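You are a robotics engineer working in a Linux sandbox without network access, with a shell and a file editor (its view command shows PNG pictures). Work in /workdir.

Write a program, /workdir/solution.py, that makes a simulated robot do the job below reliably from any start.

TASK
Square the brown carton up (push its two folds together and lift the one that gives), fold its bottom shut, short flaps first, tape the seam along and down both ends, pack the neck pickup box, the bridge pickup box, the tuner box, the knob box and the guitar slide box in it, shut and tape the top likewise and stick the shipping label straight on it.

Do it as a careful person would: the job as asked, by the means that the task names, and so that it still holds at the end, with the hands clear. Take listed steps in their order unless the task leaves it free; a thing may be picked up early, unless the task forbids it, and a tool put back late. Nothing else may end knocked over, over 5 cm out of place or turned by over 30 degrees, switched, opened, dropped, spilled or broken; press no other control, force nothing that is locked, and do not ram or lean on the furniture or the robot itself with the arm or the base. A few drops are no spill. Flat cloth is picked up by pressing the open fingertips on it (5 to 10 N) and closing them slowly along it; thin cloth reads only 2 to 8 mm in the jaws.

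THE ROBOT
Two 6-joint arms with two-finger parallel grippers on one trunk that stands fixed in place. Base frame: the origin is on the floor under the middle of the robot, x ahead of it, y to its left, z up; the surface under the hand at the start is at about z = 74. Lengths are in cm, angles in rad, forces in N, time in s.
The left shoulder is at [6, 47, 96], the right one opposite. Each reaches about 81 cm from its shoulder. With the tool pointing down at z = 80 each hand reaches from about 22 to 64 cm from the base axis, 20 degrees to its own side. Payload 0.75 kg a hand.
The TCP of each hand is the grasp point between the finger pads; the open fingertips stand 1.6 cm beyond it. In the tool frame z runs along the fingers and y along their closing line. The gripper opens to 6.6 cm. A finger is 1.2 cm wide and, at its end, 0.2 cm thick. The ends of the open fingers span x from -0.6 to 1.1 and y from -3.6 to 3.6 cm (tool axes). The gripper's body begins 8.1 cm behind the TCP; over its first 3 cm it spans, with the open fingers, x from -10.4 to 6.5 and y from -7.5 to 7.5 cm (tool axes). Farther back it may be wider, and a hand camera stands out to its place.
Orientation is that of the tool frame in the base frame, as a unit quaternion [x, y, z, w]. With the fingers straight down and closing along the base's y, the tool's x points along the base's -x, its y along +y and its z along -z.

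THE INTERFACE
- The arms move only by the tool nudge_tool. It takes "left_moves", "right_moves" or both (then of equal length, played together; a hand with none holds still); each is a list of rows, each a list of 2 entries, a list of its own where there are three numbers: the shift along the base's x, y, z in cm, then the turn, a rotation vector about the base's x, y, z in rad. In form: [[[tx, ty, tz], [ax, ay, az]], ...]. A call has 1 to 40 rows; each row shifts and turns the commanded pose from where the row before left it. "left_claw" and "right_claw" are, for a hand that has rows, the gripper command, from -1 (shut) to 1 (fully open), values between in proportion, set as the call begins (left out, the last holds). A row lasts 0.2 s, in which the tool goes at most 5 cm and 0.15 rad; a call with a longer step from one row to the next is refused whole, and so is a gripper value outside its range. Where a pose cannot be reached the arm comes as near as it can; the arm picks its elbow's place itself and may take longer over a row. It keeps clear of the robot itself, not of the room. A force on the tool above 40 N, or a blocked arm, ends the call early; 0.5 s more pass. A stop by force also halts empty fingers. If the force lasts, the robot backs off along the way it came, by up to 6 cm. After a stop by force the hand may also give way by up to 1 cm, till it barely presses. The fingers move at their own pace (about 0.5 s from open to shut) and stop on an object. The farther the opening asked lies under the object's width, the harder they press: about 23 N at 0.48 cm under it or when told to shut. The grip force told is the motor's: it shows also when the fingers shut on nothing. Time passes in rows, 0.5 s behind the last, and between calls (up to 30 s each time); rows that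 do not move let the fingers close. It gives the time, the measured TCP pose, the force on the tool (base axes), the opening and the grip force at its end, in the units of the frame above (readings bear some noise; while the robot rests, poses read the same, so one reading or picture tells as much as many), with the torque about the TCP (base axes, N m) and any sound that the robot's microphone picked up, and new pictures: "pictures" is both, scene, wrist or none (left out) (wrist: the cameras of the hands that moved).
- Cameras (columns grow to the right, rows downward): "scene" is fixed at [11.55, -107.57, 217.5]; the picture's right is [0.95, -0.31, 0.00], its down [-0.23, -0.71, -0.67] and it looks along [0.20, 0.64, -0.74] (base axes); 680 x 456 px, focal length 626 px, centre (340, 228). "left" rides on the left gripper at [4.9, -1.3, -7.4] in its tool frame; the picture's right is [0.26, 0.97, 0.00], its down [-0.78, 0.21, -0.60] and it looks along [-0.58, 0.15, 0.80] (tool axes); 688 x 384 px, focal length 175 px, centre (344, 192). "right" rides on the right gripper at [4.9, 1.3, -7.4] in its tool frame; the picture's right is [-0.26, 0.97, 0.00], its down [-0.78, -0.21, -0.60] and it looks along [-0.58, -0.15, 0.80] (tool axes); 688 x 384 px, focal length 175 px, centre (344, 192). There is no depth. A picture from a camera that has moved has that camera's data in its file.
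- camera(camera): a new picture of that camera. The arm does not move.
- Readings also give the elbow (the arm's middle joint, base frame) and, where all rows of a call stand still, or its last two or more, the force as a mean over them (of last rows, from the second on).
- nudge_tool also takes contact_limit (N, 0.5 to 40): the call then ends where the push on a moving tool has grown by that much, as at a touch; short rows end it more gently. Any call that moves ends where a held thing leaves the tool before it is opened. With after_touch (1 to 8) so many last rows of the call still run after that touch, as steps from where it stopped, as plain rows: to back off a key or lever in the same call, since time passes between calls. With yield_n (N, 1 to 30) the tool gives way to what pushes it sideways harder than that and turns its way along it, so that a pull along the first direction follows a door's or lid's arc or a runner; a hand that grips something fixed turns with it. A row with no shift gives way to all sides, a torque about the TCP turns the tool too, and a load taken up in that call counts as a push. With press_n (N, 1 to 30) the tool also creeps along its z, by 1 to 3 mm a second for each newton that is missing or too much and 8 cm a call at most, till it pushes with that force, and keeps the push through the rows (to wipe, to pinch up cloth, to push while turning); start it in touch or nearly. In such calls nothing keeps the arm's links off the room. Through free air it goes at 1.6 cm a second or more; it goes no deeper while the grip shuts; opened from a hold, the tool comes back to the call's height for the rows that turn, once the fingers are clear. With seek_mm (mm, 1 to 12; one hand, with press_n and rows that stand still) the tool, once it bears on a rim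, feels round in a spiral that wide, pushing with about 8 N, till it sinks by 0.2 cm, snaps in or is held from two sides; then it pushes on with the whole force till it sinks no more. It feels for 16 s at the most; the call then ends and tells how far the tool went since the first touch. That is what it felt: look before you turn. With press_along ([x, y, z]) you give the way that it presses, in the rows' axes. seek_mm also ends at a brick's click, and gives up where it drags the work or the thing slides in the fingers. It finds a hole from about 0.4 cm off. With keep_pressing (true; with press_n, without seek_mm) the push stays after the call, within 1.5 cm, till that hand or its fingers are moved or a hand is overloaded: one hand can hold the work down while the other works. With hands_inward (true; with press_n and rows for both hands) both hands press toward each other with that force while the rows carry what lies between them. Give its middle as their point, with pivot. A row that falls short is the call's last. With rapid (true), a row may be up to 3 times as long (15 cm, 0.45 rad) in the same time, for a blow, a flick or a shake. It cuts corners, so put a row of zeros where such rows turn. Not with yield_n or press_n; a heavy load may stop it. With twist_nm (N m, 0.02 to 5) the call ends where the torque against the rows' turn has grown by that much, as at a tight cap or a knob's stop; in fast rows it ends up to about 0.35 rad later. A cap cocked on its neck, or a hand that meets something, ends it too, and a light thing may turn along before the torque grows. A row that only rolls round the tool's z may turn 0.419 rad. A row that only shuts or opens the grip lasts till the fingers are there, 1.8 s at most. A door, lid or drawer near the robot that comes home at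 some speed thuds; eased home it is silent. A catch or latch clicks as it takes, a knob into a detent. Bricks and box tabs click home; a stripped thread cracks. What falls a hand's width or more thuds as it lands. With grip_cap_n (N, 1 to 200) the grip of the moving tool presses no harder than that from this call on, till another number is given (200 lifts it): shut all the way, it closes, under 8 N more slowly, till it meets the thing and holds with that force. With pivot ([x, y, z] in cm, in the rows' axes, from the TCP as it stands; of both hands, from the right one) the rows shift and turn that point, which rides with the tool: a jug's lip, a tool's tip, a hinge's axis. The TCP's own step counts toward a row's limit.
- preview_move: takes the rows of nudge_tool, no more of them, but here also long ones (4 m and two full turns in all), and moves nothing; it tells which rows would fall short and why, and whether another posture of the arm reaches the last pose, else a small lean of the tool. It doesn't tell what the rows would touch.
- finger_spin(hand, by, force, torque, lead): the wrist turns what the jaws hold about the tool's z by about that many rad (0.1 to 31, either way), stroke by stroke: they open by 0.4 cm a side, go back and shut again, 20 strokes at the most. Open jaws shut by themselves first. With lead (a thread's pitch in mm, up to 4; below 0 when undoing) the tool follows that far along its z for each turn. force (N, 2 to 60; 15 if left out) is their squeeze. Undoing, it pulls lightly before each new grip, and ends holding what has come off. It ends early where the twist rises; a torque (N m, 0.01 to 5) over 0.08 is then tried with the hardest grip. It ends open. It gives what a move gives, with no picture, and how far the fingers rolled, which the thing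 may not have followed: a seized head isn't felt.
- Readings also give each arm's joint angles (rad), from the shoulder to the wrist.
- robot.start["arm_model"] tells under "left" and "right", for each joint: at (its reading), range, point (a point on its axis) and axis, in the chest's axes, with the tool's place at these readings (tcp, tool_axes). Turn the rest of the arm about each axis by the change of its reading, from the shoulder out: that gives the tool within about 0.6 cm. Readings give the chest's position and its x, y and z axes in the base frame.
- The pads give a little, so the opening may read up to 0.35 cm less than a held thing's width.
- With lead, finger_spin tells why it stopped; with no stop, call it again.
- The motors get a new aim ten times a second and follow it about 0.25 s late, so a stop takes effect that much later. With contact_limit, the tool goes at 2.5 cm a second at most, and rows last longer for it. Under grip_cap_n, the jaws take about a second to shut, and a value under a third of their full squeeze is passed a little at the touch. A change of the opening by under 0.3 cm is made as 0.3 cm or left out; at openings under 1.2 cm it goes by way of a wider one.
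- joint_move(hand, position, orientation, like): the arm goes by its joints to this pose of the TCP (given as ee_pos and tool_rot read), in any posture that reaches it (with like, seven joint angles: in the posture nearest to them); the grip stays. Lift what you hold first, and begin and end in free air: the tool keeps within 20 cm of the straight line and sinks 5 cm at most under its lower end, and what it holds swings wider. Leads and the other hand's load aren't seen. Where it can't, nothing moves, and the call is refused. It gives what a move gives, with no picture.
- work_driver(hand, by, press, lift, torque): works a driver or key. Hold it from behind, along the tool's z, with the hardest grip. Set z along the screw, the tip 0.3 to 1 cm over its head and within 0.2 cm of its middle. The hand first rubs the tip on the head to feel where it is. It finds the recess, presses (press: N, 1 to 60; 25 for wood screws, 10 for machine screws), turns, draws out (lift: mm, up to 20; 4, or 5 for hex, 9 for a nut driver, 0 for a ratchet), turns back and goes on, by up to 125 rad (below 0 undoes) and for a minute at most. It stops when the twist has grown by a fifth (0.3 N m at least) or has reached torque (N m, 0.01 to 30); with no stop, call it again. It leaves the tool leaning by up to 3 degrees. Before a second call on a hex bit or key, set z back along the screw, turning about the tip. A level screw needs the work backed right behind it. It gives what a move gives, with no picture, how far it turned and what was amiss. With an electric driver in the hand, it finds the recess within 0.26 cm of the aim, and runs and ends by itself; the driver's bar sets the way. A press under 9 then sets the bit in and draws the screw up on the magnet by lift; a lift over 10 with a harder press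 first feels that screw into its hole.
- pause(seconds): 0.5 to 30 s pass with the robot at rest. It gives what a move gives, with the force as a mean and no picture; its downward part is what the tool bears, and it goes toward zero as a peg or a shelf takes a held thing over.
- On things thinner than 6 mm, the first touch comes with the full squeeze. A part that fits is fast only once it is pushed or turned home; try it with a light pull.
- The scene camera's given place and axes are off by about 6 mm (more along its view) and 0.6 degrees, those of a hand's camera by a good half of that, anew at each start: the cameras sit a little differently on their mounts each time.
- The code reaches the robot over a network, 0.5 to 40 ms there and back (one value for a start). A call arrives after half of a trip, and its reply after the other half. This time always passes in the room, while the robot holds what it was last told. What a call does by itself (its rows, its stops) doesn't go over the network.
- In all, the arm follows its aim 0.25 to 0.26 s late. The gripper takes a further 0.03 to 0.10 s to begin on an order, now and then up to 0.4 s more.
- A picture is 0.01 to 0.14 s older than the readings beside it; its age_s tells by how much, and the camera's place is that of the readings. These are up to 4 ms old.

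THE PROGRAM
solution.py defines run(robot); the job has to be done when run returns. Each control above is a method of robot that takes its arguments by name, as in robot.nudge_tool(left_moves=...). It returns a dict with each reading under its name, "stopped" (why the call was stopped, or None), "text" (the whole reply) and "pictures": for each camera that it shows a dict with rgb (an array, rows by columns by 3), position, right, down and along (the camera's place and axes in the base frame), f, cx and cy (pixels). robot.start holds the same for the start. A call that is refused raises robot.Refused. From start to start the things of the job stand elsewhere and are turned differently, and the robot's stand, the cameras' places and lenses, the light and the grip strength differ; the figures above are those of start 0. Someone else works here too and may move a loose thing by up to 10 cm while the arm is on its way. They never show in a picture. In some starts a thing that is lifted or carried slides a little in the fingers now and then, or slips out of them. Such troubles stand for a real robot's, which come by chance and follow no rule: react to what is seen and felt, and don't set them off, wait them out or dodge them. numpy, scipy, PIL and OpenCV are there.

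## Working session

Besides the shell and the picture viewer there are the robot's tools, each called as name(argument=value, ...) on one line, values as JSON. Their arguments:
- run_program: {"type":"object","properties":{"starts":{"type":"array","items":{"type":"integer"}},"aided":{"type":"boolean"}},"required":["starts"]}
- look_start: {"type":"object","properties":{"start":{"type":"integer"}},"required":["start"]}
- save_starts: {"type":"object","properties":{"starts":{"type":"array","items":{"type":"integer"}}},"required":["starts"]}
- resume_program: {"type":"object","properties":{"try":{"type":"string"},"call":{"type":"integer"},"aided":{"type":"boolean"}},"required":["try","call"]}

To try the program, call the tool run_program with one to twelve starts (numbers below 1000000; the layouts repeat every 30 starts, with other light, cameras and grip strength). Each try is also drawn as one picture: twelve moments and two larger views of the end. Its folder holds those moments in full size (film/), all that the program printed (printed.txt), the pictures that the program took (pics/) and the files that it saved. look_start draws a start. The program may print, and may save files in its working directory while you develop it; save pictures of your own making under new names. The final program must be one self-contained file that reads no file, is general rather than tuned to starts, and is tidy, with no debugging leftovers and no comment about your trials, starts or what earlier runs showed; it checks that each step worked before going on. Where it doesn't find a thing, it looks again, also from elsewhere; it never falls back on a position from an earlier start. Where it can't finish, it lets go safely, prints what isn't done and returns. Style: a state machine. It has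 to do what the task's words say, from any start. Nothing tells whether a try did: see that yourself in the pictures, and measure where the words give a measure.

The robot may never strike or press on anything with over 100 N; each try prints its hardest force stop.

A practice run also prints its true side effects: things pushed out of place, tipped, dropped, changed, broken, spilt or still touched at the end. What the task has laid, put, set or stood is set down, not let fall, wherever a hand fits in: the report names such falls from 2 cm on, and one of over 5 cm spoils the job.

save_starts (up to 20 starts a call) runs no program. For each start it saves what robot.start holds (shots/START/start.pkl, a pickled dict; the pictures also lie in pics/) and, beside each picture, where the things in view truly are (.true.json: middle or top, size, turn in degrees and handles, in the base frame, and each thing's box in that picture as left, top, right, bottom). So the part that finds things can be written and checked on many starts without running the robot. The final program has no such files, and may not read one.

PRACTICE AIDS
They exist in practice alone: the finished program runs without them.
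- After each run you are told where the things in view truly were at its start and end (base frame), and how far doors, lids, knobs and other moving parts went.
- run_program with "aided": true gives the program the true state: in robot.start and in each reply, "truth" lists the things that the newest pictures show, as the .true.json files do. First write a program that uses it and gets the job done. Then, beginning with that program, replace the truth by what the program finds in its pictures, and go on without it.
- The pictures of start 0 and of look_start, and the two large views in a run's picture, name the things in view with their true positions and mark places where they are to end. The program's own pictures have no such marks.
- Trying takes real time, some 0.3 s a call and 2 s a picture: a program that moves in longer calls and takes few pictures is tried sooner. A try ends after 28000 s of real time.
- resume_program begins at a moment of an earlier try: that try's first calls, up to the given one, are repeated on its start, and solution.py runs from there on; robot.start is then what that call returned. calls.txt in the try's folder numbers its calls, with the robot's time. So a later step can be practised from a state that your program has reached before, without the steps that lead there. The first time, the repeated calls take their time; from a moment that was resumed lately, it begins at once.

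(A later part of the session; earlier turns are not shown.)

```bash
cd /workdir; cat new/things.py new/eyes.py new/handle.py
```

```text
# ---------------------------------------------------------------- the things

LONG, WIDE, DEEP, FLAP = 22.6, 16.6, 10.1, 8.0
ON_SKIRT, ON_BOTTOM = DEEP / 2 + FLAP + .05, DEEP / 2 + .2
LEFT_HALF, RIGHT_HALF, BOTH_HALVES = ((22, 0), (74, 76)), ((26, -76), (74, 0)), ((20, -30), (70, 45))
STICKER = face((0, 0, 0), (3.8, 0, 0), (0, 5.7, 0), WHITE)


def level_pose(x, y, yaw, height=0.):
    return Pose((x, y, TABLE + height), Rz(yaw))


def figures_of(pose):
    return vec(pose.p[0], pose.p[1], pose.yaw)


def tube_faces(f):
    """The lying carton, by the (x, y, yaw) of its lowest wall and the angle of its walls."""
    s, c = np.sin(np.radians(f[3])), np.cos(np.radians(f[3]))
    middle = Pose((8.15 * c, 0, 8.15 * s + .15 * c + .15), [[0, -1, 0], [0, 0, -1], [1, 0, 0]])
    return posed(carton_faces(f[3], (0,) * 4, (0,) * 4), level_pose(*f[:3]) @ middle)


class Thing:
    """Something that lies level on the table: how it looks, how it is searched for, and where it was last seen."""

    def __init__(self, name, faces, height, solids, colour, pattern, top, area, yaws, leeway):
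        self.name, self.faces, self.height, self.solids = name, faces, height, solids
        self.search = colour, pattern, TABLE + top, area, np.arange(*yaws)
        self.spread, self.pose = (1.3, 1.3, leeway), None

    def shape(self, figures):
        return posed(self.faces, level_pose(*figures, self.height))

    def guesses(self, places):
        return places

    def adopt(self, figures):
        self.pose = level_pose(*figures[:3], self.height)

    def boxes(self):
        return [(self.pose @ Pose(middle), size) for middle, size in self.solids] if self.pose else []


class Tube(Thing):
    """The carton while it lies on a wall, with its other walls at `angle` to that one."""

    def __init__(self):
        super().__init__('flat carton', None, 0, [((8, 0, 0), (38, 26, 3))], CARD, ringed(38, 26, 8), .6, BOTH_HALVES, (-140, -39, 5), 4)
        self.spread, self.angle = self.spread + (0,), 2.

    def shape(self, figures):
        return tube_faces(figures)

    def guesses(self, places):
        return [np.r_[at, self.angle] for at in places]


class Item(Thing):
    """A box to pack. `berth` tells what it lies on, and the (y, lean) where it goes down and where it ends."""

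    def __init__(self, name, colour, size, hand, berth):
        super().__init__(name, None, size[2] / 2, [((0, 0, 0), size)], colour, ringed(*size[:2]), .7 * size[2],
                         LEFT_HALF if hand == 'left' else RIGHT_HALF, (0, 180, 15), 22)
        self.colour, self.size, self.hand, self.berth = colour, size, hand, berth
        self.spread, self.tumbled, self.tried = self.spread + (0, 0, 0), False, []

    def shape(self, figures):
        return posed(block((0, 0, 0), figures[3:], self.colour), level_pose(*figures[:3], figures[5] / 2))

    def guesses(self, places):
        a, b, c = sorted(self.size, reverse=True)
        sizes = [(a, b, c), (a, c, b), (b, c, a)] if self.tumbled else [self.size]
        return [np.r_[at + (0, 0, turn), size] for at in places for size in sizes for turn in ((0, 90) if size[0] - size[1] < 1 else (0,))]

    def adopt(self, figures):
        self.size, self.height = figures[3:], figures[5] / 2
        self.solids = [((0, 0, 0), self.size)]
        super().adopt(figures)

    def corners(self, pose, n=2):
        return pose(grid(np.divide(self.size, -2), np.divide(self.size, 2), n))


def the_gun():
    faces = np.vstack([block((-8.95, -1.8, .1), (12.7, 2.1, 2.9), RED), drum(3.5, .72, 5.45, -2.35, 2.55, ORANGE),
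                       face((3.5, .72, 2.6), (3.8, 0, 0), (0, 3.8, 0), RED, 1), drum(13.9, -5, 1.3, -2.35, 2.5, ORANGE, 8)])
    return Thing('tape gun', faces, 2.9, [((6.7, 0, 0), (17.4, 12.5, 5.8)), ((-9, -1.8, 0), (12.7, 2.4, 3.6))],
                 RED, [(-3, 0, 30, 14, -1), (-9, -1.8, 12, 3, .55), (3.5, .7, 6, 6, .45)], 5, RIGHT_HALF, (-180, 180, 10), 7)


def the_label():
    faces = np.vstack([block((0, 2.6, -3.8), (12, 11.8, 7.4), BLACK), STICKER])
    return Thing('shipping label', faces, 7.5, [((0, 2.6, -3.75), (12, 11.8, 7.5)), ((0, 0, -.5), (7.6, 11.4, 1))],
                 BLACK, [(0, 2.6, 17, 17, -.2), (0, 2.6, 12, 11.8, 1), (0, 0, 7.6, 11.4, -.8)], 7.5, ((35, 15), (74, 66)),
                 (-135, -44, 15), 14)


def the_items():
    return [Item('neck pickup box', BLUE, (8.5, 5, 3.6), 'left', (0, (-1, 6), (-3.5, 10))),
            Item('bridge pickup box', RED, (8.5, 5, 3.6), 'left', (0, (3.5, 0), (-1.5, 7))),
            Item('tuner box', GREEN, (9, 5.2, 3.4), 'left', (0, (5.3, -5), (4.8, -3))),
            Item('knob box', YELLOW, (5.5, 5, 2.6), 'left', (3.5, (4, 0), (4, 0))),
            Item('guitar slide box', BLACK, (7.2, 3, 3), 'right', (3.6, (-2, 0), (-2, 0)))]


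class Carton:
    """The upright carton: its level frame (y along its length), its walls' angle, and the flaps above and below."""

    def __init__(self, frame, upper, lower):
        self.frame, self.angle, self.upper, self.lower = frame, 90., vec(*upper), vec(*lower)

    @property
    def on_skirt(self):
        return self.lower.max() < 45

    def figures(self):
        return np.r_[figures_of(self.frame), self.frame.p[2], self.angle, self.upper, self.lower]

    def spread(self, loose, flaps):
        """How far the figures may be off: the place by `loose` cm, the upper flaps by `flaps` degrees."""
        return np.r_[loose, loose, 3.5 * loose, .1, 2.5 * self.on_skirt, np.broadcast_to(flaps, 4), [3 * self.on_skirt] * 4]

    @staticmethod
    def shape(f):
        return posed(carton_faces(f[4], f[5:9], f[9:13]), Pose((f[0], f[1], f[3]), Rz(f[2])))

    def adopt(self, f):
        self.frame, self.angle = Pose((f[0], f[1], self.frame.p[2]), Rz(f[2])), f[4]
        self.upper = np.minimum(f[5:9], (110, 110, 90, 90))

    def corners(self):
        faces = self.shape(self.figures())
        return np.vstack([faces[:, 0] + a * faces[:, 1] + b * faces[:, 2] for a in (-1, 1) for b in (-1, 1)])


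def clearance(points, boxes):
    """The least distance of the points from any of the boxes (frame, size)."""
    outs = [np.abs(frame.local(points)) - np.divide(size, 2) for frame, size in boxes]
    return min([(np.linalg.norm(np.maximum(out, 0), axis=1) + np.minimum(out.max(1), 0)).min() for out in outs], default=99.)


STAND = Pose((0, 0, 41.5)), (32, 130, 83)
REST = {'left': place((36, 36, 102), tool(-25, 10)), 'right': place((34, -62, 100), tool(-28, 10))}
VANTAGES = [{'left': REST['left'], 'right': place((38, -24, 102), tool(25, 10))},
            {'left': place((42, 32, 100), tool(25, 0)), 'right': place((36, -44, 100), tool(25, 0))},
            {'left': place((48, 32, 100), tool(-45, 20)), 'right': place((48, -38, 100), tool(25, 20))},
            {'left': place((42, 38, 100), tool(-45, 0)), 'right': place((48, -26, 100), tool(45, 0))}]


class Eyes(Body):
    """The robot with its cameras, and what it has seen."""

    def __init__(self, robot):
        super().__init__(robot)
        self.errors, self.tints, self.views = Errors(self.arm), {}, []
        self.flat, self.gun, self.label, self.items, self.carton = Tube(), the_gun(), the_label(), the_items(), None

    def look(self, *cameras, loaded=()):
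        """New views, with the arms left out of them. A `loaded` hand bears on something, which bends its arm."""
        views = []
        for camera in cameras or CAMERAS:
            view = View(self.robot.camera(camera=camera)['pictures'][camera], camera, self.arm)
            view.site, view.unrest = self.errors.site(view), 3.5 if camera in loaded else 1
            view.error = self.errors.predict([view])[0]
            for arm in self.arm.values():
                for piece in arm.pieces() if arm is not view.arm else ():
                    view.hide(piece)
            if camera not in self.tints:
                self.tints[camera] = view.table_tint()
            view.balance(self.tints[camera])
            views.append(view)
        return views

    def best_fit(self, shape, guesses, spread, views, bar=.3):
        """The best of the fits from several guesses, or None where none of them is borne out."""
        fits = [Fit(shape, guess, spread, views, self.errors, bar) for guess in guesses]
        return max((fit for fit in fits if fit.merit > 3 and fit.quality > bar + .06), key=lambda fit: fit.merit, default=None)

    def learn(self, fit):
        """Corrects the arms and cameras by a clear sighting."""
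        if fit.quality > .48:
            self.errors.learn(fit.views, *fit.lesson())
        for view in fit.views:
            view.error = self.errors.predict([view])[0]

    def pick_out(self, thing, views):
        """Finds a thing anywhere in the views, or more faintly where it was last; gives its pose, or None."""
        for view in views if self.carton else ():
            view.hide(self.carton.corners())
        last = [figures_of(thing.pose)] if thing.pose else []
        fit = self.best_fit(thing.shape, thing.guesses(likely_places(views, *thing.search) + last), thing.spread, views)
        fit = fit or self.best_fit(thing.shape, thing.guesses(last), thing.spread, views, bar=.22)
        if fit:
            self.learn(fit)
            thing.adopt(fit.figures)
            return thing.pose

    def spot(self, thing, *cameras):
        """Where a thing is now, seen from where the hands are."""
        if not self.pick_out(thing, self.look(*cameras)):
            raise Failed('the %s is not to be seen' % thing.name)
        return thing.pose

    def rest(self, *hands, at=REST):
        """Takes hands up and out of the way."""
        hands = hands or HANDS
        for h in hands:
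            if self.arm[h].aim[4] < 0:
                self.swing(h, REST[h], 1)
        self.travel(95, **{h: at[h] for h in hands})

    def find(self, thing, *hands):
        """Looks for a thing from where the hands are, then from other places with the free `hands`."""
        for vantage in [None] + VANTAGES:
            if vantage:
                self.rest(*hands, at=vantage)
            if self.pick_out(thing, self.look('scene', *hands)):
                return thing.pose
        raise Failed('the %s is not to be found' % thing.name)

    def close_on(self, thing, hover, *hands):
        """Has the hands `hover` at a thing, and again if it turns out to have moved; gives its pose."""
        for _ in range(4):
            expected = thing.pose
            hover(expected)
            if not self.pick_out(thing, self.look('scene', *hands)):
                self.find(thing, *hands)
            elif np.linalg.norm(thing.pose.p - expected.p) < 1.5 and abs(wrap(thing.pose.yaw - expected.yaw, 180)) < 10:
                return thing.pose
        raise Failed('the %s keeps moving' % thing.name)

    def see_tube(self, *angles, loaded=()):
        """The angle of the lying carton's walls, looked for near the given ones."""
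        guesses, views = [np.r_[figures_of(self.flat.pose), a] for a in angles], self.look(loaded=loaded)
        fit = self.best_fit(tube_faces, guesses, (1, 1, 3, 9), views) or self.best_fit(tube_faces, guesses, (4, 4, 12, 12), views)
        if not fit:
            raise Failed('the carton is not lying as it should')
        self.learn(fit)
        self.flat.adopt(fit.figures)
        self.flat.angle = max(2., fit.figures[3])
        return self.flat.angle

    def see_wall(self):
        """Finds the wall on the left, where the table's white ends."""
        ys, score = np.arange(52, 90, .25), 0
        for view in self.look('scene', 'left'):
            shade = view.shades(np.stack(np.broadcast_arrays(np.arange(30., 76), ys[:, None], TABLE), -1))
            drop = shade[:-6] - shade[6:]
            score += np.nan_to_num(np.clip(3 * drop[..., 1] - 2 * drop[..., 2], -.1, .15) * (shade[:-6].mean(-1) > -.6)).mean(1)
        self.left.wall = ys[score.argmax() + 3] + 1

    def see_carton(self, *cameras, flaps=None, loaded=(), survey=False):
        """The frame of the upright carton, whose upper `flaps` are about as given. A `survey` tries all their angles."""
        carton, views = self.carton, self.look(*cameras, loaded=loaded)
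        if flaps is not None:
            carton.upper = vec(*flaps)
        guess, spread = carton.figures(), carton.spread(1.3, 9)
        fit = self.best_fit(carton.shape, [guess], spread, views)
        if not fit or fit.quality < .5:
            places = likely_places(views, CARD, ringed(WIDE, LONG), carton.frame.p[2] + 3, BOTH_HALVES, np.arange(-60, 61, 15), 2)
            places += [guess[:3] + (0, 0, turn) for turn in (-20, -10, 0, 10, 20)]
            fit = self.best_fit(carton.shape, [np.r_[p, guess[3:]] for p in places], carton.spread(2, 14), views)
        if fit and (survey or fit.quality < .5):
            fit = self.best_fit(carton.shape, [self.scan_flaps(fit)], carton.spread(.5, 5), views)
        if not fit:
            raise Failed('the carton is not to be seen')
        self.learn(fit)
        carton.adopt(fit.figures)
        self.views = views
        return carton.frame

    def scan_flaps(self, fit):
        """The figures of a fit, with each upper flap at the angle that the views bear out best."""
        fit.apply()
        figures = fit.figures.copy()
        for k in (7, 8, 5, 6):
            def merit(angle):
                evidence, count = support(Carton.shape(np.r_[figures[:k], angle, figures[k + 1:]]), fit.views, 3)
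                return evidence - .45 * count - 4 * (angle != figures[k])
            figures[k] = max([figures[k], *range(-60, 96, 7)], key=merit)
        return figures

    def obstacles(self, *others):
        """The boxes that hold the robot's stand, the wall and everything on the table but the `others`."""
        boxes = [box for thing in [self.flat, self.gun, self.label] + self.items if thing not in others for box in thing.boxes()]
        boxes += [STAND, (Pose((50, self.left.wall + 10, TABLE)), (200, 20, 200))]
        return boxes + ([(self.carton.frame, (29, 33, 22))] if self.carton else [])


# ---------------------------------------------------------------- moving the gun and the boxes

PARK = Pose((52, -64, TABLE + 2.9), Rz(-50))
PITCH = 8


class Handling(Eyes):
    """Picks things up and sets them down. `load` is the hand that holds something, and how to set that down."""
    load = grasp = gun_home = None

    def take_gun(self, grasps, bound_for):
        """Grips the gun with that one of the `grasps` which leaves the arm freest here and where the gun is bound for."""
        def ease(grasp):
            holds = [pose @ grasp + UP * z for pose in (self.gun.pose, bound_for) for z in (0, 10)]
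            return min(.3, *[min(self.right.margin(p), self.right.solve(p)[4]) if self.right.solve(p) is not None else -1 for p in holds])

        def hover(pose):
            self.grasp = max(grasps, key=ease)
            self.travel(87, right=pose @ self.grasp + UP * 4.5, right_claw=claw(5))
        self.find(self.gun, 'right')
        hold = self.close_on(self.gun, hover, 'right') @ self.grasp
        self.gun_home = self.gun_home or self.gun.pose
        self.reach(right=[hold + UP * 3.5, hold], step=1)
        self.clamp('right', 1.5, 3, self.gun.name)
        self.load = 'right', lambda: self.lay_gun(PARK)
        self.move(right=[hold + UP * 2, hold + UP * 7], step=1.5, holding=True)

    def lay_gun(self, spot):
        hold = spot @ self.grasp
        self.travel(84, right=hold + UP * 2, holding=True)
        self.press('right', 5, rows=16)
        self.grip(right=5)
        self.load, self.gun.pose = None, spot
        self.move(right=self.right.goal + UP * 7)

    def move_gun(self, spot):
        self.take_gun([Pose((-4.7, -1.78, .3), tool(0, tilt)) for tilt in (35, 28, 42, 20, 50, 12)], spot)
        self.lay_gun(spot)
        shift, turn = self.spot(self.gun, 'scene', 'right').gap(spot)
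        self.rest('right')
        if shift > 3 or turn > .25:
            raise Failed('the tape gun is not where it should lie')

    def plan_grasp(self, item):
        """The plainest untried grasp of a box that is in reach and clear of the rest: the tool pose in the box's frame."""
        arm, height, obstacles = self.arm[item.hand], item.size[2], self.obstacles(item)
        least, best, out = np.inf, None, heading(item.pose.p - arm.shoulder)
        for turn in 0, 180, 90, 270:
            length, width = item.size[:2][::-1 if turn % 180 else 1]
            twist, points = abs(wrap(item.pose.yaw + turn - out)), hand_points(min(6.6, width + 2))
            if twist > 135 or width > 5.7:
                continue
            for along, pitch, lean in product(np.linspace(-1, 1, 5) * (length / 2 - 1.9), (8, 2, 14, -4, 20, -12, 32, 45),
                                              sorted(range(-30, 31, 6), key=abs)):
                cost = twist / 60 + 2 * (width > length) + along ** 2 / 2 + ((pitch - PITCH) / 6) ** 2 + (lean / 8) ** 2
                if cost > least:
                    continue
                grasp = Pose(R=Rz(turn)) @ Pose((along, 0, height / 2 - .1 - abs(lean) / 40 - abs(pitch - PITCH) / 50), Rx(lean) @ tool(0, pitch))
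                grasp += UP * max(0, .35 - height / 2 - grasp(points)[:, 2].min())
                hold, bite = item.pose @ grasp, height / 2 - grasp(TIP)[2] - width / 2 * np.tan(np.radians(abs(lean)))
                if bite < .6 or min(arm.margin(hold), arm.margin(hold + UP * 4), arm.margin(back_off(hold, 8))) < .08:
                    continue
                cost += 30 * max(0, 1.4 - clearance(np.vstack([back_off(hold, by)(points) for by in (0, 2, 4)]), obstacles)) ** 2
                cost += sum(8 * max(0, 1 - hold.gap(other)[1] / .4) for other in item.tried)
                if cost < least:
                    least, best = cost, grasp
        if not best:
            raise Failed('the %s is out of reach' % item.name)
        return best

    def span(self, item):
        """The width of a box between the fingers."""
        return item.size[np.abs(self.grasp.R[:2, 1]).argmax()]

    def pick(self, item):
        """Takes a box off the table."""
        hand, arm = item.hand, self.arm[item.hand]

        def hover(pose):
            self.grasp = self.plan_grasp(item)
            self.travel(94 if self.carton else 87, **{hand: back_off(pose @ self.grasp, 8), hand + '_claw': claw(self.span(item) + 2)})
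            self.reach(**{hand: back_off(pose @ self.grasp, 4.2)}, step=1.5)
        if item.tumbled:
            self.find(item, hand)
        origin = self.close_on(item, hover, hand)
        self.grasp = self.plan_grasp(item)
        hold = origin @ self.grasp
        if hold.gap(arm.goal)[1] > .3:
            self.move(**{hand: [back_off(arm.goal, 2), back_off(hold, 6)]})
        self.reach(**{hand: back_off(hold, 3.5)}, step=1.5)
        item.tried.append(hold)
        self.move(**{hand: hold}, step=1)
        self.clamp(hand, self.span(item) - .8, self.span(item) + .9, item.name)
        self.load, item.tumbled, item.tried = (hand, lambda: self.set_down(item, origin)), True, []
        self.move(**{hand: [hold + UP * 1.5, back_off(hold, 6)]}, holding=True)

    def set_down(self, item, spot):
        hand, end = item.hand, spot @ self.grasp
        self.travel(94 if self.carton else 88, **{hand: end + UP * 4}, holding=True)
        self.move(**{hand: end + UP * .8}, holding=True)
        self.press(hand, 5, rows=6)
        self.grip(**{hand: self.span(item) + 1.6})
        self.load, item.pose = None, spot
        self.move(**{hand: [back_off(end, 4), back_off(end, 6) + UP * 5]})

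    def free_spot(self, item, inner):
        """The nearest free spot for the held box that is in easy reach and `inner` cm or more to its hand's side."""
        arm, side, obstacles = self.arm[item.hand], SIDE[item.hand], self.obstacles(item)
        points, view = hand_points(min(6.6, self.span(item) + 2)), self.look('scene')[0]
        least, best = np.inf, None
        for x, y, turn in grid((36, inner, -60), (60, 56, 60), 13):
            p = vec(x, y * side, item.pose.p[2])
            spot = Pose(p, Rz(heading(p - arm.shoulder) + turn - heading(-self.grasp.R[:, 0])))
            cost = np.linalg.norm(p - item.pose.p) / 10 + (turn / 40) ** 2 + max(0, np.linalg.norm((p - arm.shoulder)[:2]) - 53)
            if cost > least or (item.corners(spot)[:, 1] * side).min() < inner or arm.margin(spot @ self.grasp + UP * 4) < .08:
                continue
            swept = np.vstack([back_off(spot @ self.grasp, by)(points) for by in (0, 4)])
            cost += 10 * max(0, 3 - clearance(item.corners(spot, 4), obstacles)) + 30 * max(0, 1.4 - clearance(swept, obstacles))
            cost += (view.at(item.corners(spot, 4) * (1, 1, 0) + TABLE * UP).mean(1) < -1.1).sum() / 4
            if cost < least:
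                least, best = cost, spot
        if not best:
            raise Failed('there is no room for the %s' % item.name)
        return best

    def move_aside(self, item, inner):
        self.pick(item)
        self.set_down(item, self.free_spot(item, inner))
        self.spot(item, 'scene', item.hand)
        item.tumbled = False
        self.rest(item.hand)
```

```bash
cd /workdir; cat new/square.py new/shut.py
```

```text
# ---------------------------------------------------------------- squaring the carton and standing it up

BENCH, MIDDLE = level_pose(50.5, 2, -90), level_pose(42, 0, 0)
FLAT_MIDDLE = Pose((8, 0, 0))
OUTER = {'left': vec(.25, 3.3, 1.6), 'right': vec(.25, -3.3, 1.6)}


def on_fold(hand, out, v, w):
    """The open hand with its outer fingertip `out` cm beside a fold of the flat carton, in the frame of its middle."""
    return place((-SIDE[hand] * (19 + out), v, w), tool(20, 24, -105) if hand == 'left' else tool(155, 20, 100), OUTER[hand])


def pinch(hand, bend=0., back=0.):
    """A hand on an upper short flap of the upright carton, bent inward by `bend` degrees."""
    s = SIDE[hand]
    return Pose((2.5, s * 11.15, 4.7), Rx(s * bend)) @ Pose((0, 0, 5.6 + back), tool(0, -14))


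class Squaring(Handling):
    def fold_points(self, v):
        """What the hands sweep when they take the flat carton by its folds, `v` cm off their middles."""
        middle = self.flat.pose @ FLAT_MIDDLE
        return np.vstack([(middle @ on_fold(h, 1.8, v, w))(hand_points(6.6)) for h in HANDS for w in (0, 3)])

    def fold_place(self):
        """Where along the folds the hands have most room."""
        obstacles = self.obstacles(self.flat)
        return max((0, -1.5, 1.5, -3, 3, -4.5, -6), key=lambda v: min(1.5, clearance(self.fold_points(v), obstacles)) - abs(v) / 8)

    def push_flat(self):
        """Pushes the flat carton away from what hems in its left fold."""
        at = lambda pose, out, w: place(pose(-11 - out, 0, w), tool(pose.yaw, -5))
        flat = self.close_on(self.flat, lambda pose: self.travel(87, left=at(pose, 2, 2.5), left_claw=-1), 'left')
        self.move(left=at(flat, 2, 1.3))
        floor = self.feel('left')
        self.move(left=[at(flat, 2, floor + .35), at(flat, -5, floor + .35)], step=.6, free=False)
        self.move(left=[at(flat, -4, floor + 1), at(flat, -4, 9)])
        self.spot(self.flat, 'scene', 'left')

    def carry_flat(self):
        """Pushes the two folds together and carries the flat carton between them to the bench."""
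        v = self.fold_place()
        at = lambda hand, frame, out, w: frame @ on_fold(hand, out, v, w)
        hover = lambda pose: self.travel(86, **{h: at(h, pose @ FLAT_MIDDLE, 1.8, 2) for h in HANDS}, left_claw=1, right_claw=1)
        now, want = self.close_on(self.flat, hover, *HANDS) @ FLAT_MIDDLE, BENCH @ FLAT_MIDDLE
        self.move(**{h: at(h, now, 1.5, 1.3) for h in HANDS})
        floor = {h: self.feel(h, OUTER[h]) for h in HANDS}
        if max(floor.values()) > 1.8:
            raise Failed('something lies beside the folds')
        both = lambda frames, out, w: {h: [at(h, f, out, floor[h] + w) for f in frames] for h in HANDS}
        self.press('left', 5, rows=3, keep=True)
        self.move(right=at('right', now, 1.5, floor['right'] + .35))
        now = now @ Pose((-1.3, 0, 0))
        self.move(right=at('right', now, -1, floor['right'] + .35), step=.5, free=False)
        self.move(left=at('left', now, -.5, floor['left'] + .2), step=.4, free=False)
        half = Pose((now.p[0], (now.p[1] + want.p[1]) / 2, TABLE), now.R)
        self.move(**both([now] + [half.toward(want, t) for t in np.linspace(0, 1, 5)], -.7, 1.75), step=.9, free=False)
        self.move(**both([want], -.35, .7), step=.5, free=False)
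        self.flat.pose = BENCH
        self.move(**{h: [at(h, want, 2, floor[h] + 1), at(h, want, 2, 4)] for h in HANDS}, step=1)
        self.spot(self.flat)

    def pin_flat(self, height):
        """Slips the left fingertips between the layers, `height` cm over the table, and pins the lower layer down."""
        pin = lambda pose, v, w: place(pose(2.5, v, w), tool(pose.yaw + 90, 48, 90))
        anchor = lambda pose: place(pose(6, 3, 2.8), tool(48, 32))
        hover = lambda pose: self.travel(84, left=pin(pose, -14.6, 2), right=anchor(pose), left_claw=-1, right_claw=-1)
        flat = self.close_on(self.flat, hover, *HANDS)
        self.press('right', 10, keep=True)
        self.move(left=pin(flat, -14.4, 1.2))
        floor = self.feel('left')
        self.reach(left=pin(flat, -14, floor + height), tolerance=.12)
        self.move(left=pin(flat, -11.8, floor + height), step=.3, free=False)
        self.press('left', 6, unit(flat.R[:, 1] - UP))
        self.press('left', 12, keep=True, rows=8)
        self.move(right=self.right.goal + UP * 4)

    def lift_fold(self):
        """Lifts the free fold and leads it over and back, until the walls stay square; gives whether it gave."""
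        flat = self.flat.pose
        along, fingers = flat.R[:, 0], lambda tilt: tool(flat.yaw + 160, tilt, 105)
        beside = lambda w: place(flat(28.8, -3, w), fingers(20), OUTER['right'])
        self.travel(80, right=beside(1.5), right_claw=1)
        floor = self.feel('right', OUTER['right'])

        def arc(angle):
            t = min(1, angle / 45)
            return place(flat(vec(11, -3, floor) + Ry(-angle) @ vec(15.5 - 2 * t, 0, -.15 * t)),
                         fingers(np.interp(angle, (0, 30, 90, 150), (20, 50, 50, 32))), OUTER['right'])
        self.move(right=beside(floor + .3))
        self.move(right=arc(0) + UP * .2 - along * .3, step=.5, free=False)
        self.move(right=[arc(a) for a in (5, 10, 15, 20, 30)], step=.7, free=False)
        try:
            gave = self.see_tube(28, 15, 3, loaded=HANDS) > 18
        except Failed:
            gave = False
        if not gave:
            self.move(right=[arc(a) for a in (20, 10, 3)] + [beside(floor + 1)], step=.7)
        angle, far = 30, 135
        for _ in range(5 * gave):
            self.move(right=[arc(a) for a in np.linspace(angle, far, 9)], step=1.3, free=False, wait=15)
            self.move(right=[arc(a) for a in np.linspace(far, 68, 8)], step=.9, free=False)
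            angle, rest = 68, self.see_tube(88, 78, loaded=['left'])
            if rest > 88:
                break
        back = flat.R[:, 1] * -4
        self.move(left=[self.left.goal + UP * .4, self.left.goal + UP * .6 + back], step=.6)
        self.move(right=self.right.goal + along * 4, left=self.left.goal + UP * 5)
        return gave

    def stand_up(self):
        """Takes the lying carton by two short flaps and stands it on the other end's flaps."""
        def lying():
            angle = np.radians(self.see_tube(90))
            return Pose(self.flat.pose(8.15 * np.cos(angle), 0, 8.3), Rz(self.flat.pose.yaw + 90) @ Ry(-90))
        both = lambda *frames, **how: {h: [f @ pinch(h, **how) for f in frames] for h in HANDS}
        self.travel(92, **{h: p[0] for h, p in both(lying(), back=6).items()}, left_claw=claw(5), right_claw=claw(5))
        start, end = lying(), MIDDLE + UP * ON_SKIRT
        self.reach(**both(start, back=5), step=1.2)
        self.reach(**both(start), step=1.2)
        self.grip(left=0, right=0, wait=6)
        a, b = (frame + UP * (TABLE + 17 - frame.p[2]) for frame in (start, end))
        self.move(**both(a), step=1.2, holding=True)
        self.move(**{h: [(a.toward(b, t) - UP * 2 * t ** 3) @ pinch(h, -25 * t ** 3) for t in np.linspace(0, 1, 10)[1:]] for h in HANDS},
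                  step=1.5, turn=.08)
        self.move(**both(end, bend=-25), step=.6, free=False)
        self.flat.pose, self.carton = None, Carton(end, (-6, -6, 0, 0), (0, 0, 0, 0))
        loose = {h: end @ Pose(pinch(h, -3).p, pinch(h, -25).R) for h in HANDS}
        self.move(**loose, step=.8, left_claw=1, right_claw=1)
        self.move(**{h: p + UP * 5.5 for h, p in loose.items()}, step=1.2)
        self.see_carton()


# ---------------------------------------------------------------- folding the flaps

def on_short(hand, angle, r=6., off=.5):
    """A point just outside the short flap on a hand's side when it is folded by `angle`."""
    s = SIDE[hand]
    return vec(0, s * 11.15, 4.7) + Rx(s * angle) @ vec(0, s * off, r)


def on_long(side, angle, y, r=6., off=.5):
    """A point just outside the near (-1) or far (1) long flap when it is folded by `angle`."""
    return vec(side * 8.15, y, 5.05) + Ry(-side * angle) @ vec(side * off, 0, r)


def from_end(hand, y, z, tilt=42):
    """A hand that points in from its end of the carton, with its fingertips over the seam."""
    return place((0, SIDE[hand] * y, z), tool(-90 * SIDE[hand], tilt))


def prod(hand, angle):
    """A hand on its short flap, which it follows without sliding."""
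    point = on_short(hand, angle, np.interp(angle, (60, 110), (5.6, 4.7)), .2)
    return place(point, tool(-90 * SIDE[hand], np.interp(angle, (0, 70), (60, 42))))


def fork(y, z, lean=0., gap=4., x=-6.1):
    """The left hand astride the near long flap, its inner fingertip at (x, y, z) over the short flap."""
    return place((x, y, z), Ry(lean) @ tool(-90, 42), (.25, gap / 2, 1.6))


class Folding(Squaring):
    def fold_shorts(self, deepest):
        """Folds both short flaps in, and leaves the right hand holding its flap down."""
        box = self.see_carton()
        first = min(self.carton.upper[:2]) - 22
        self.travel(92, **{h: box @ (prod(h, first) + (0, SIDE[h] * 2.5, 4)) for h in HANDS}, left_claw=claw(4), right_claw=claw(4))
        self.move(**{h: box @ prod(h, first) for h in HANDS})
        box = self.see_carton()
        self.move(**{h: [box @ prod(h, a) for a in np.linspace(first, deepest, 10)] for h in HANDS}, step=.8, free=False)
        self.move(left=[box @ from_end('left', 7.5, 9), box @ from_end('left', 14, 9.5)], step=1.5)
        self.move(left=box @ fork(14, 9, 0, 6.6), right=box @ from_end('right', 7.4, 4.1, 46), left_claw=1, right_claw=-1, free=False)

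    def pinch_near(self, low):
        """Folds the left short flap down again and draws the near long flap in, so that it keeps both short ones down."""
        longs = self.carton.upper[2:]
        box = self.see_carton(flaps=(56, 95, *longs), loaded=['right'])
        forks = lambda *steps: [box @ fork(*step) for step in steps]
        self.reach(left=forks((14, 9, 0, 6.6)))
        self.move(left=forks((7.3, 8.5, 0, 6.6), (7.3, low, 0, 6.6)), step=.9, free=False)
        self.move(left=forks((7.3, low)), step=.7, free=False, left_claw=claw(4))
        self.move(left=forks((7.3, low, 15, 3), (7.3, low, 28, 3)), turn=.06, free=False, left_claw=claw(3))
        self.move(left=forks((7.6, 4.2, 38, 1.4, -6.3), (8.2, 4.9, 50, 1.4, -6.3)), turn=.05, step=.6, free=False, left_claw=claw(1.4))
        self.grip(left=0)
        self.press('left', 12, keep=True, rows=5)
        self.move(right=[box @ from_end('right', 7, 8), box @ from_end('right', 12, 16)], step=1.5)
        self.see_carton('scene', 'right', flaps=(90, 86, 50, longs[1]))

    def on_far(self, angle, off=.5, r=7., out=0):
        """The right hand on the far long flap: at its middle, or with `out` at its end."""
        return self.carton.frame @ place(on_long(1, angle, -min(1.5, angle / 20) - 5.8 * out, r, off), tool(75 + 15 * out, 46 + 3 * out))

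    def fold_far(self, pinching):
        """Folds the far long flap and holds it down; the left hand makes room and leaves, if it is `pinching` the near one."""
        self.move(right=[self.on_far(0, 4.5) + shift for shift in ((-3, -9, 5), (0, -5, 3), (0, -2, -1))], right_claw=-1)
        self.move(right=[self.on_far(a) for a in (0, 15, 30, 45, 57)], step=.6, free=False)
        if pinching:
            leaning = self.left.pose
            self.move(left=place(leaning(TIP) + UP * .5, rot(self.carton.frame.R[:, 1] * np.radians(-30)) @ leaning.R), turn=.06, free=False)
            self.see_carton(flaps=(88, 87, 20, 52), loaded=HANDS)
        self.move(right=[self.on_far(a, r=5.5, out=1) for a in (58, 76, 92)], step=.7, free=False)
        self.press('right', 11, keep=True, rows=6)
        box = self.carton.frame
        if pinching:
            self.grip(left=1.4, wait=5)
            out = self.left.goal + box.R @ vec(.8, 0, 2.2)
            self.move(left=out, step=.8)
            self.move(left=[back_off(out, 2), back_off(out, 2) + box.R[:, 1] * 6], step=.8, left_claw=claw(4))
        if self.see_carton(flaps=(90, 90, self.carton.upper[2], 90), loaded=['right']).gap(box)[0] > 3:
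            raise Failed('the carton has slid under the hands')

    def fold_near(self):
        """Folds the near long flap too, and lets both go."""
        near = lambda angle, off=.5, r=6.8: self.carton.frame @ place(on_long(-1, angle, 3, r, off), tool(-90, 44))
        self.move(left=[near(0, 2.5) + self.carton.frame.R[:, 1] * 12, near(0, 2.5)], left_claw=-1)
        self.move(left=[near(a) for a in (10, 25, 45)] + [near(a, r=6.5) for a in (60, 78, 96)], step=.6, free=False)
        self.press('left', 6, rows=5)
        self.move(left=[near(70), near(40), near(40) + vec(0, 12, 3)],
                  right=[self.on_far(70, out=1), self.on_far(40, out=1), self.on_far(40, out=1) + vec(0, -7, 3)])
        self.see_carton(flaps=(88, 88, 49, 49), survey=True)

    def see_flaps(self):
        """Looks at the upper flaps from both ends."""
        self.see_carton(survey=True)
        self.travel(95, **{h: self.carton.frame @ from_end(h, 19, 16) for h in HANDS})
        self.see_carton(survey=True)

    def splay_shorts(self):
        """Bends the upper short flaps outward, so that they stay out of the way."""
        short = lambda h, a, up=0: self.carton.frame @ place(on_short(h, a, 6, -.6) + (-1.5, 0, up), tool(0, 5))
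        for h in HANDS:
            self.swing(h, short(h, 0, 6) + self.carton.frame.R[:, 1] * SIDE[h] * 3, 1, **{h + '_claw': -1})
        self.see_carton()
        self.reach(**{h: [short(h, 14, 5), short(h, 14)] for h in HANDS})
        self.move(**{h: [short(h, a) for a in (0, -20, -40, -60, -85)] for h in HANDS}, step=.8, free=False)
        self.move(**{h: [short(h, -50, 1), short(h, -20, 5)] for h in HANDS}, step=1.5)
        self.see_carton(flaps=(-35, -35, *self.carton.upper[2:]))

    def splay_longs(self, by):
        """Bends the upper long flaps outward by so many degrees; they spring about half way back."""
        box, first = self.carton.frame, max(0, *self.carton.upper[2:]) + 12
        ways = {'left': (-1, tool(-90, 42)), 'right': (1, tool(75, 46))}
        long = lambda h, a, up=0: box @ place(on_long(ways[h][0], a, -.8 * (h == 'right') * (a < -10), 6.3, -.6) + UP * up, ways[h][1])
        self.reach(**{h: [long(h, first, 6), long(h, first)] for h in HANDS}, left_claw=-1, right_claw=-1)
        self.move(**{h: [long(h, a) for a in np.linspace(first, -by * (1.04 - .04 * SIDE[h]), 7)] for h in HANDS}, step=.8, free=False)
        self.move(**{h: [long(h, -.6 * by, 1), long(h, -.4 * by, 7)] for h in HANDS}, step=1.5)
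        self.see_carton(flaps=(*self.carton.upper[:2], -.45 * by, -.45 * by), survey=True)

    def gather(self):
        """Brings the splayed long flaps back nearly upright."""
        box = self.see_carton()

        def under(x, y, z):
            far = place((x + np.interp(x, (9, 15), (.8, 0)), y, z), tool(np.interp(x, (9, 15), (78, 66)), 44))
            return {'left': box @ place((-x, max(y, -7), z), tool(-90, 30)), 'right': box @ far}
        both = lambda *steps: {h: [under(*step)[h] for step in steps] for h in HANDS}
        self.travel(92, **under(17, -12, 12.5), left_claw=-1, right_claw=-1)
        self.move(**both((17, -12, 8.3)))
        self.move(**both((15, -8.5, 8.3), (11.5, -7, 10), (8.2, -6, 11)), step=.8, free=False)
        self.move(**both((13, -6.5, 11), (13, -6.5, 15)), step=1.5)
        self.travel(95, **{h: box @ from_end(h, 19, 16) for h in HANDS})
        self.carton.upper[2:] = -15


# ---------------------------------------------------------------- carrying the carton

def clasp(hand, out=0., z=3.3, lean=16):
    """A hand whose pads' ends bear on an end wall, in the carton's frame."""
    return place((0, SIDE[hand] * (LONG / 2 + out), z), tool(-90 * SIDE[hand], 90 - lean))


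class Carrying(Folding):
    SQUEEZE = 1.8

    def close_in(self, pair, left_width):
        """Clasps the carton; `pair(frame, out)` gives the poses of the hands that far off its end walls."""
        for h, pose in pair(self.carton.frame, 2.5).items():
            self.swing(h, pose + UP * 7, -SIDE[h], **{h + '_claw': claw(left_width if h == 'left' else 6.6)})
        self.move(**pair(self.carton.frame, 2.5))
        box = self.see_carton()
        self.reach(**pair(box, 1.5))
        self.move(**pair(box, -self.SQUEEZE), step=.6, free=False)
        return box

    def open_out(self):
        box = self.carton.frame
        self.move(**{h: self.arm[h].goal + box.R[:, 1] * SIDE[h] * 3.8 + UP * .5 for h in HANDS}, step=.6)
        box = self.see_carton()
        self.move(**{h: box @ clasp(h, 4, 15) for h in HANDS})

    def shift(self, to):
        """Carries the carton to another place."""
        lift, rest = (2.5, 0) if self.carton.on_skirt else (1.2, .8)
        both = lambda *frames: {h: [f @ clasp(h, -self.SQUEEZE) for f in frames] for h in HANDS}
        start = self.close_in(lambda frame, out: {h: frame @ clasp(h, out) for h in HANDS}, 6.6)
        end = to + UP * (start.p[2] - TABLE)
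        self.move(**both(start + UP * lift), step=.6, free=False)
        self.move(**both(*[start.toward(end, t) + UP * lift for t in np.linspace(0, 1, 6)]), step=1, turn=.06, free=False)
        self.move(**both(end + UP * rest), step=.5, free=False)
        self.carton.frame = end
        self.open_out()

    def flip(self, to):
        """Turns the carton over about its length and sets it down on its taped bottom."""
        def pair(frame, out=-self.SQUEEZE, angle=0):
            turn = Ry(180 - angle)
            left = clasp('left', out, 0, np.interp(angle, (0, 180), (9, 14))) + turn @ vec(0, 0, 3)
            right = Pose(R=turn) @ clasp('right', out, 1.3, np.interp(angle, (0, 90, 180), (-16, -6, 16)))
            return {'left': frame @ left, 'right': frame @ right}
        both = lambda *steps: {h: [pair(frame, angle=angle)[h] for frame, angle in steps] for h in HANDS}
        start, end = self.close_in(lambda frame, out: pair(frame + UP * .4, out), 0), to + UP * (ON_BOTTOM - .6)
        a, b = (frame + UP * (TABLE + 18 - frame.p[2]) for frame in (start, end))
        self.move(**both((a, 0)), step=.8, free=False)
        self.move(**both(*[(a.toward(b, t), 0) for t in np.linspace(0, 1, 6)]), step=1.2, turn=.06, free=False)
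        self.move(**both(*[(b, angle) for angle in np.linspace(0, 180, 13)]), turn=.07, free=False)
        self.move(**both((end + UP * 2.5, 180)), step=1, free=False)
        self.move(**both((end, 180)), step=.4, free=False)
        self.carton = Carton(to + UP * ON_BOTTOM, (0, 0, 0, 0), (90, 90, 90, 90))
        self.open_out()
```

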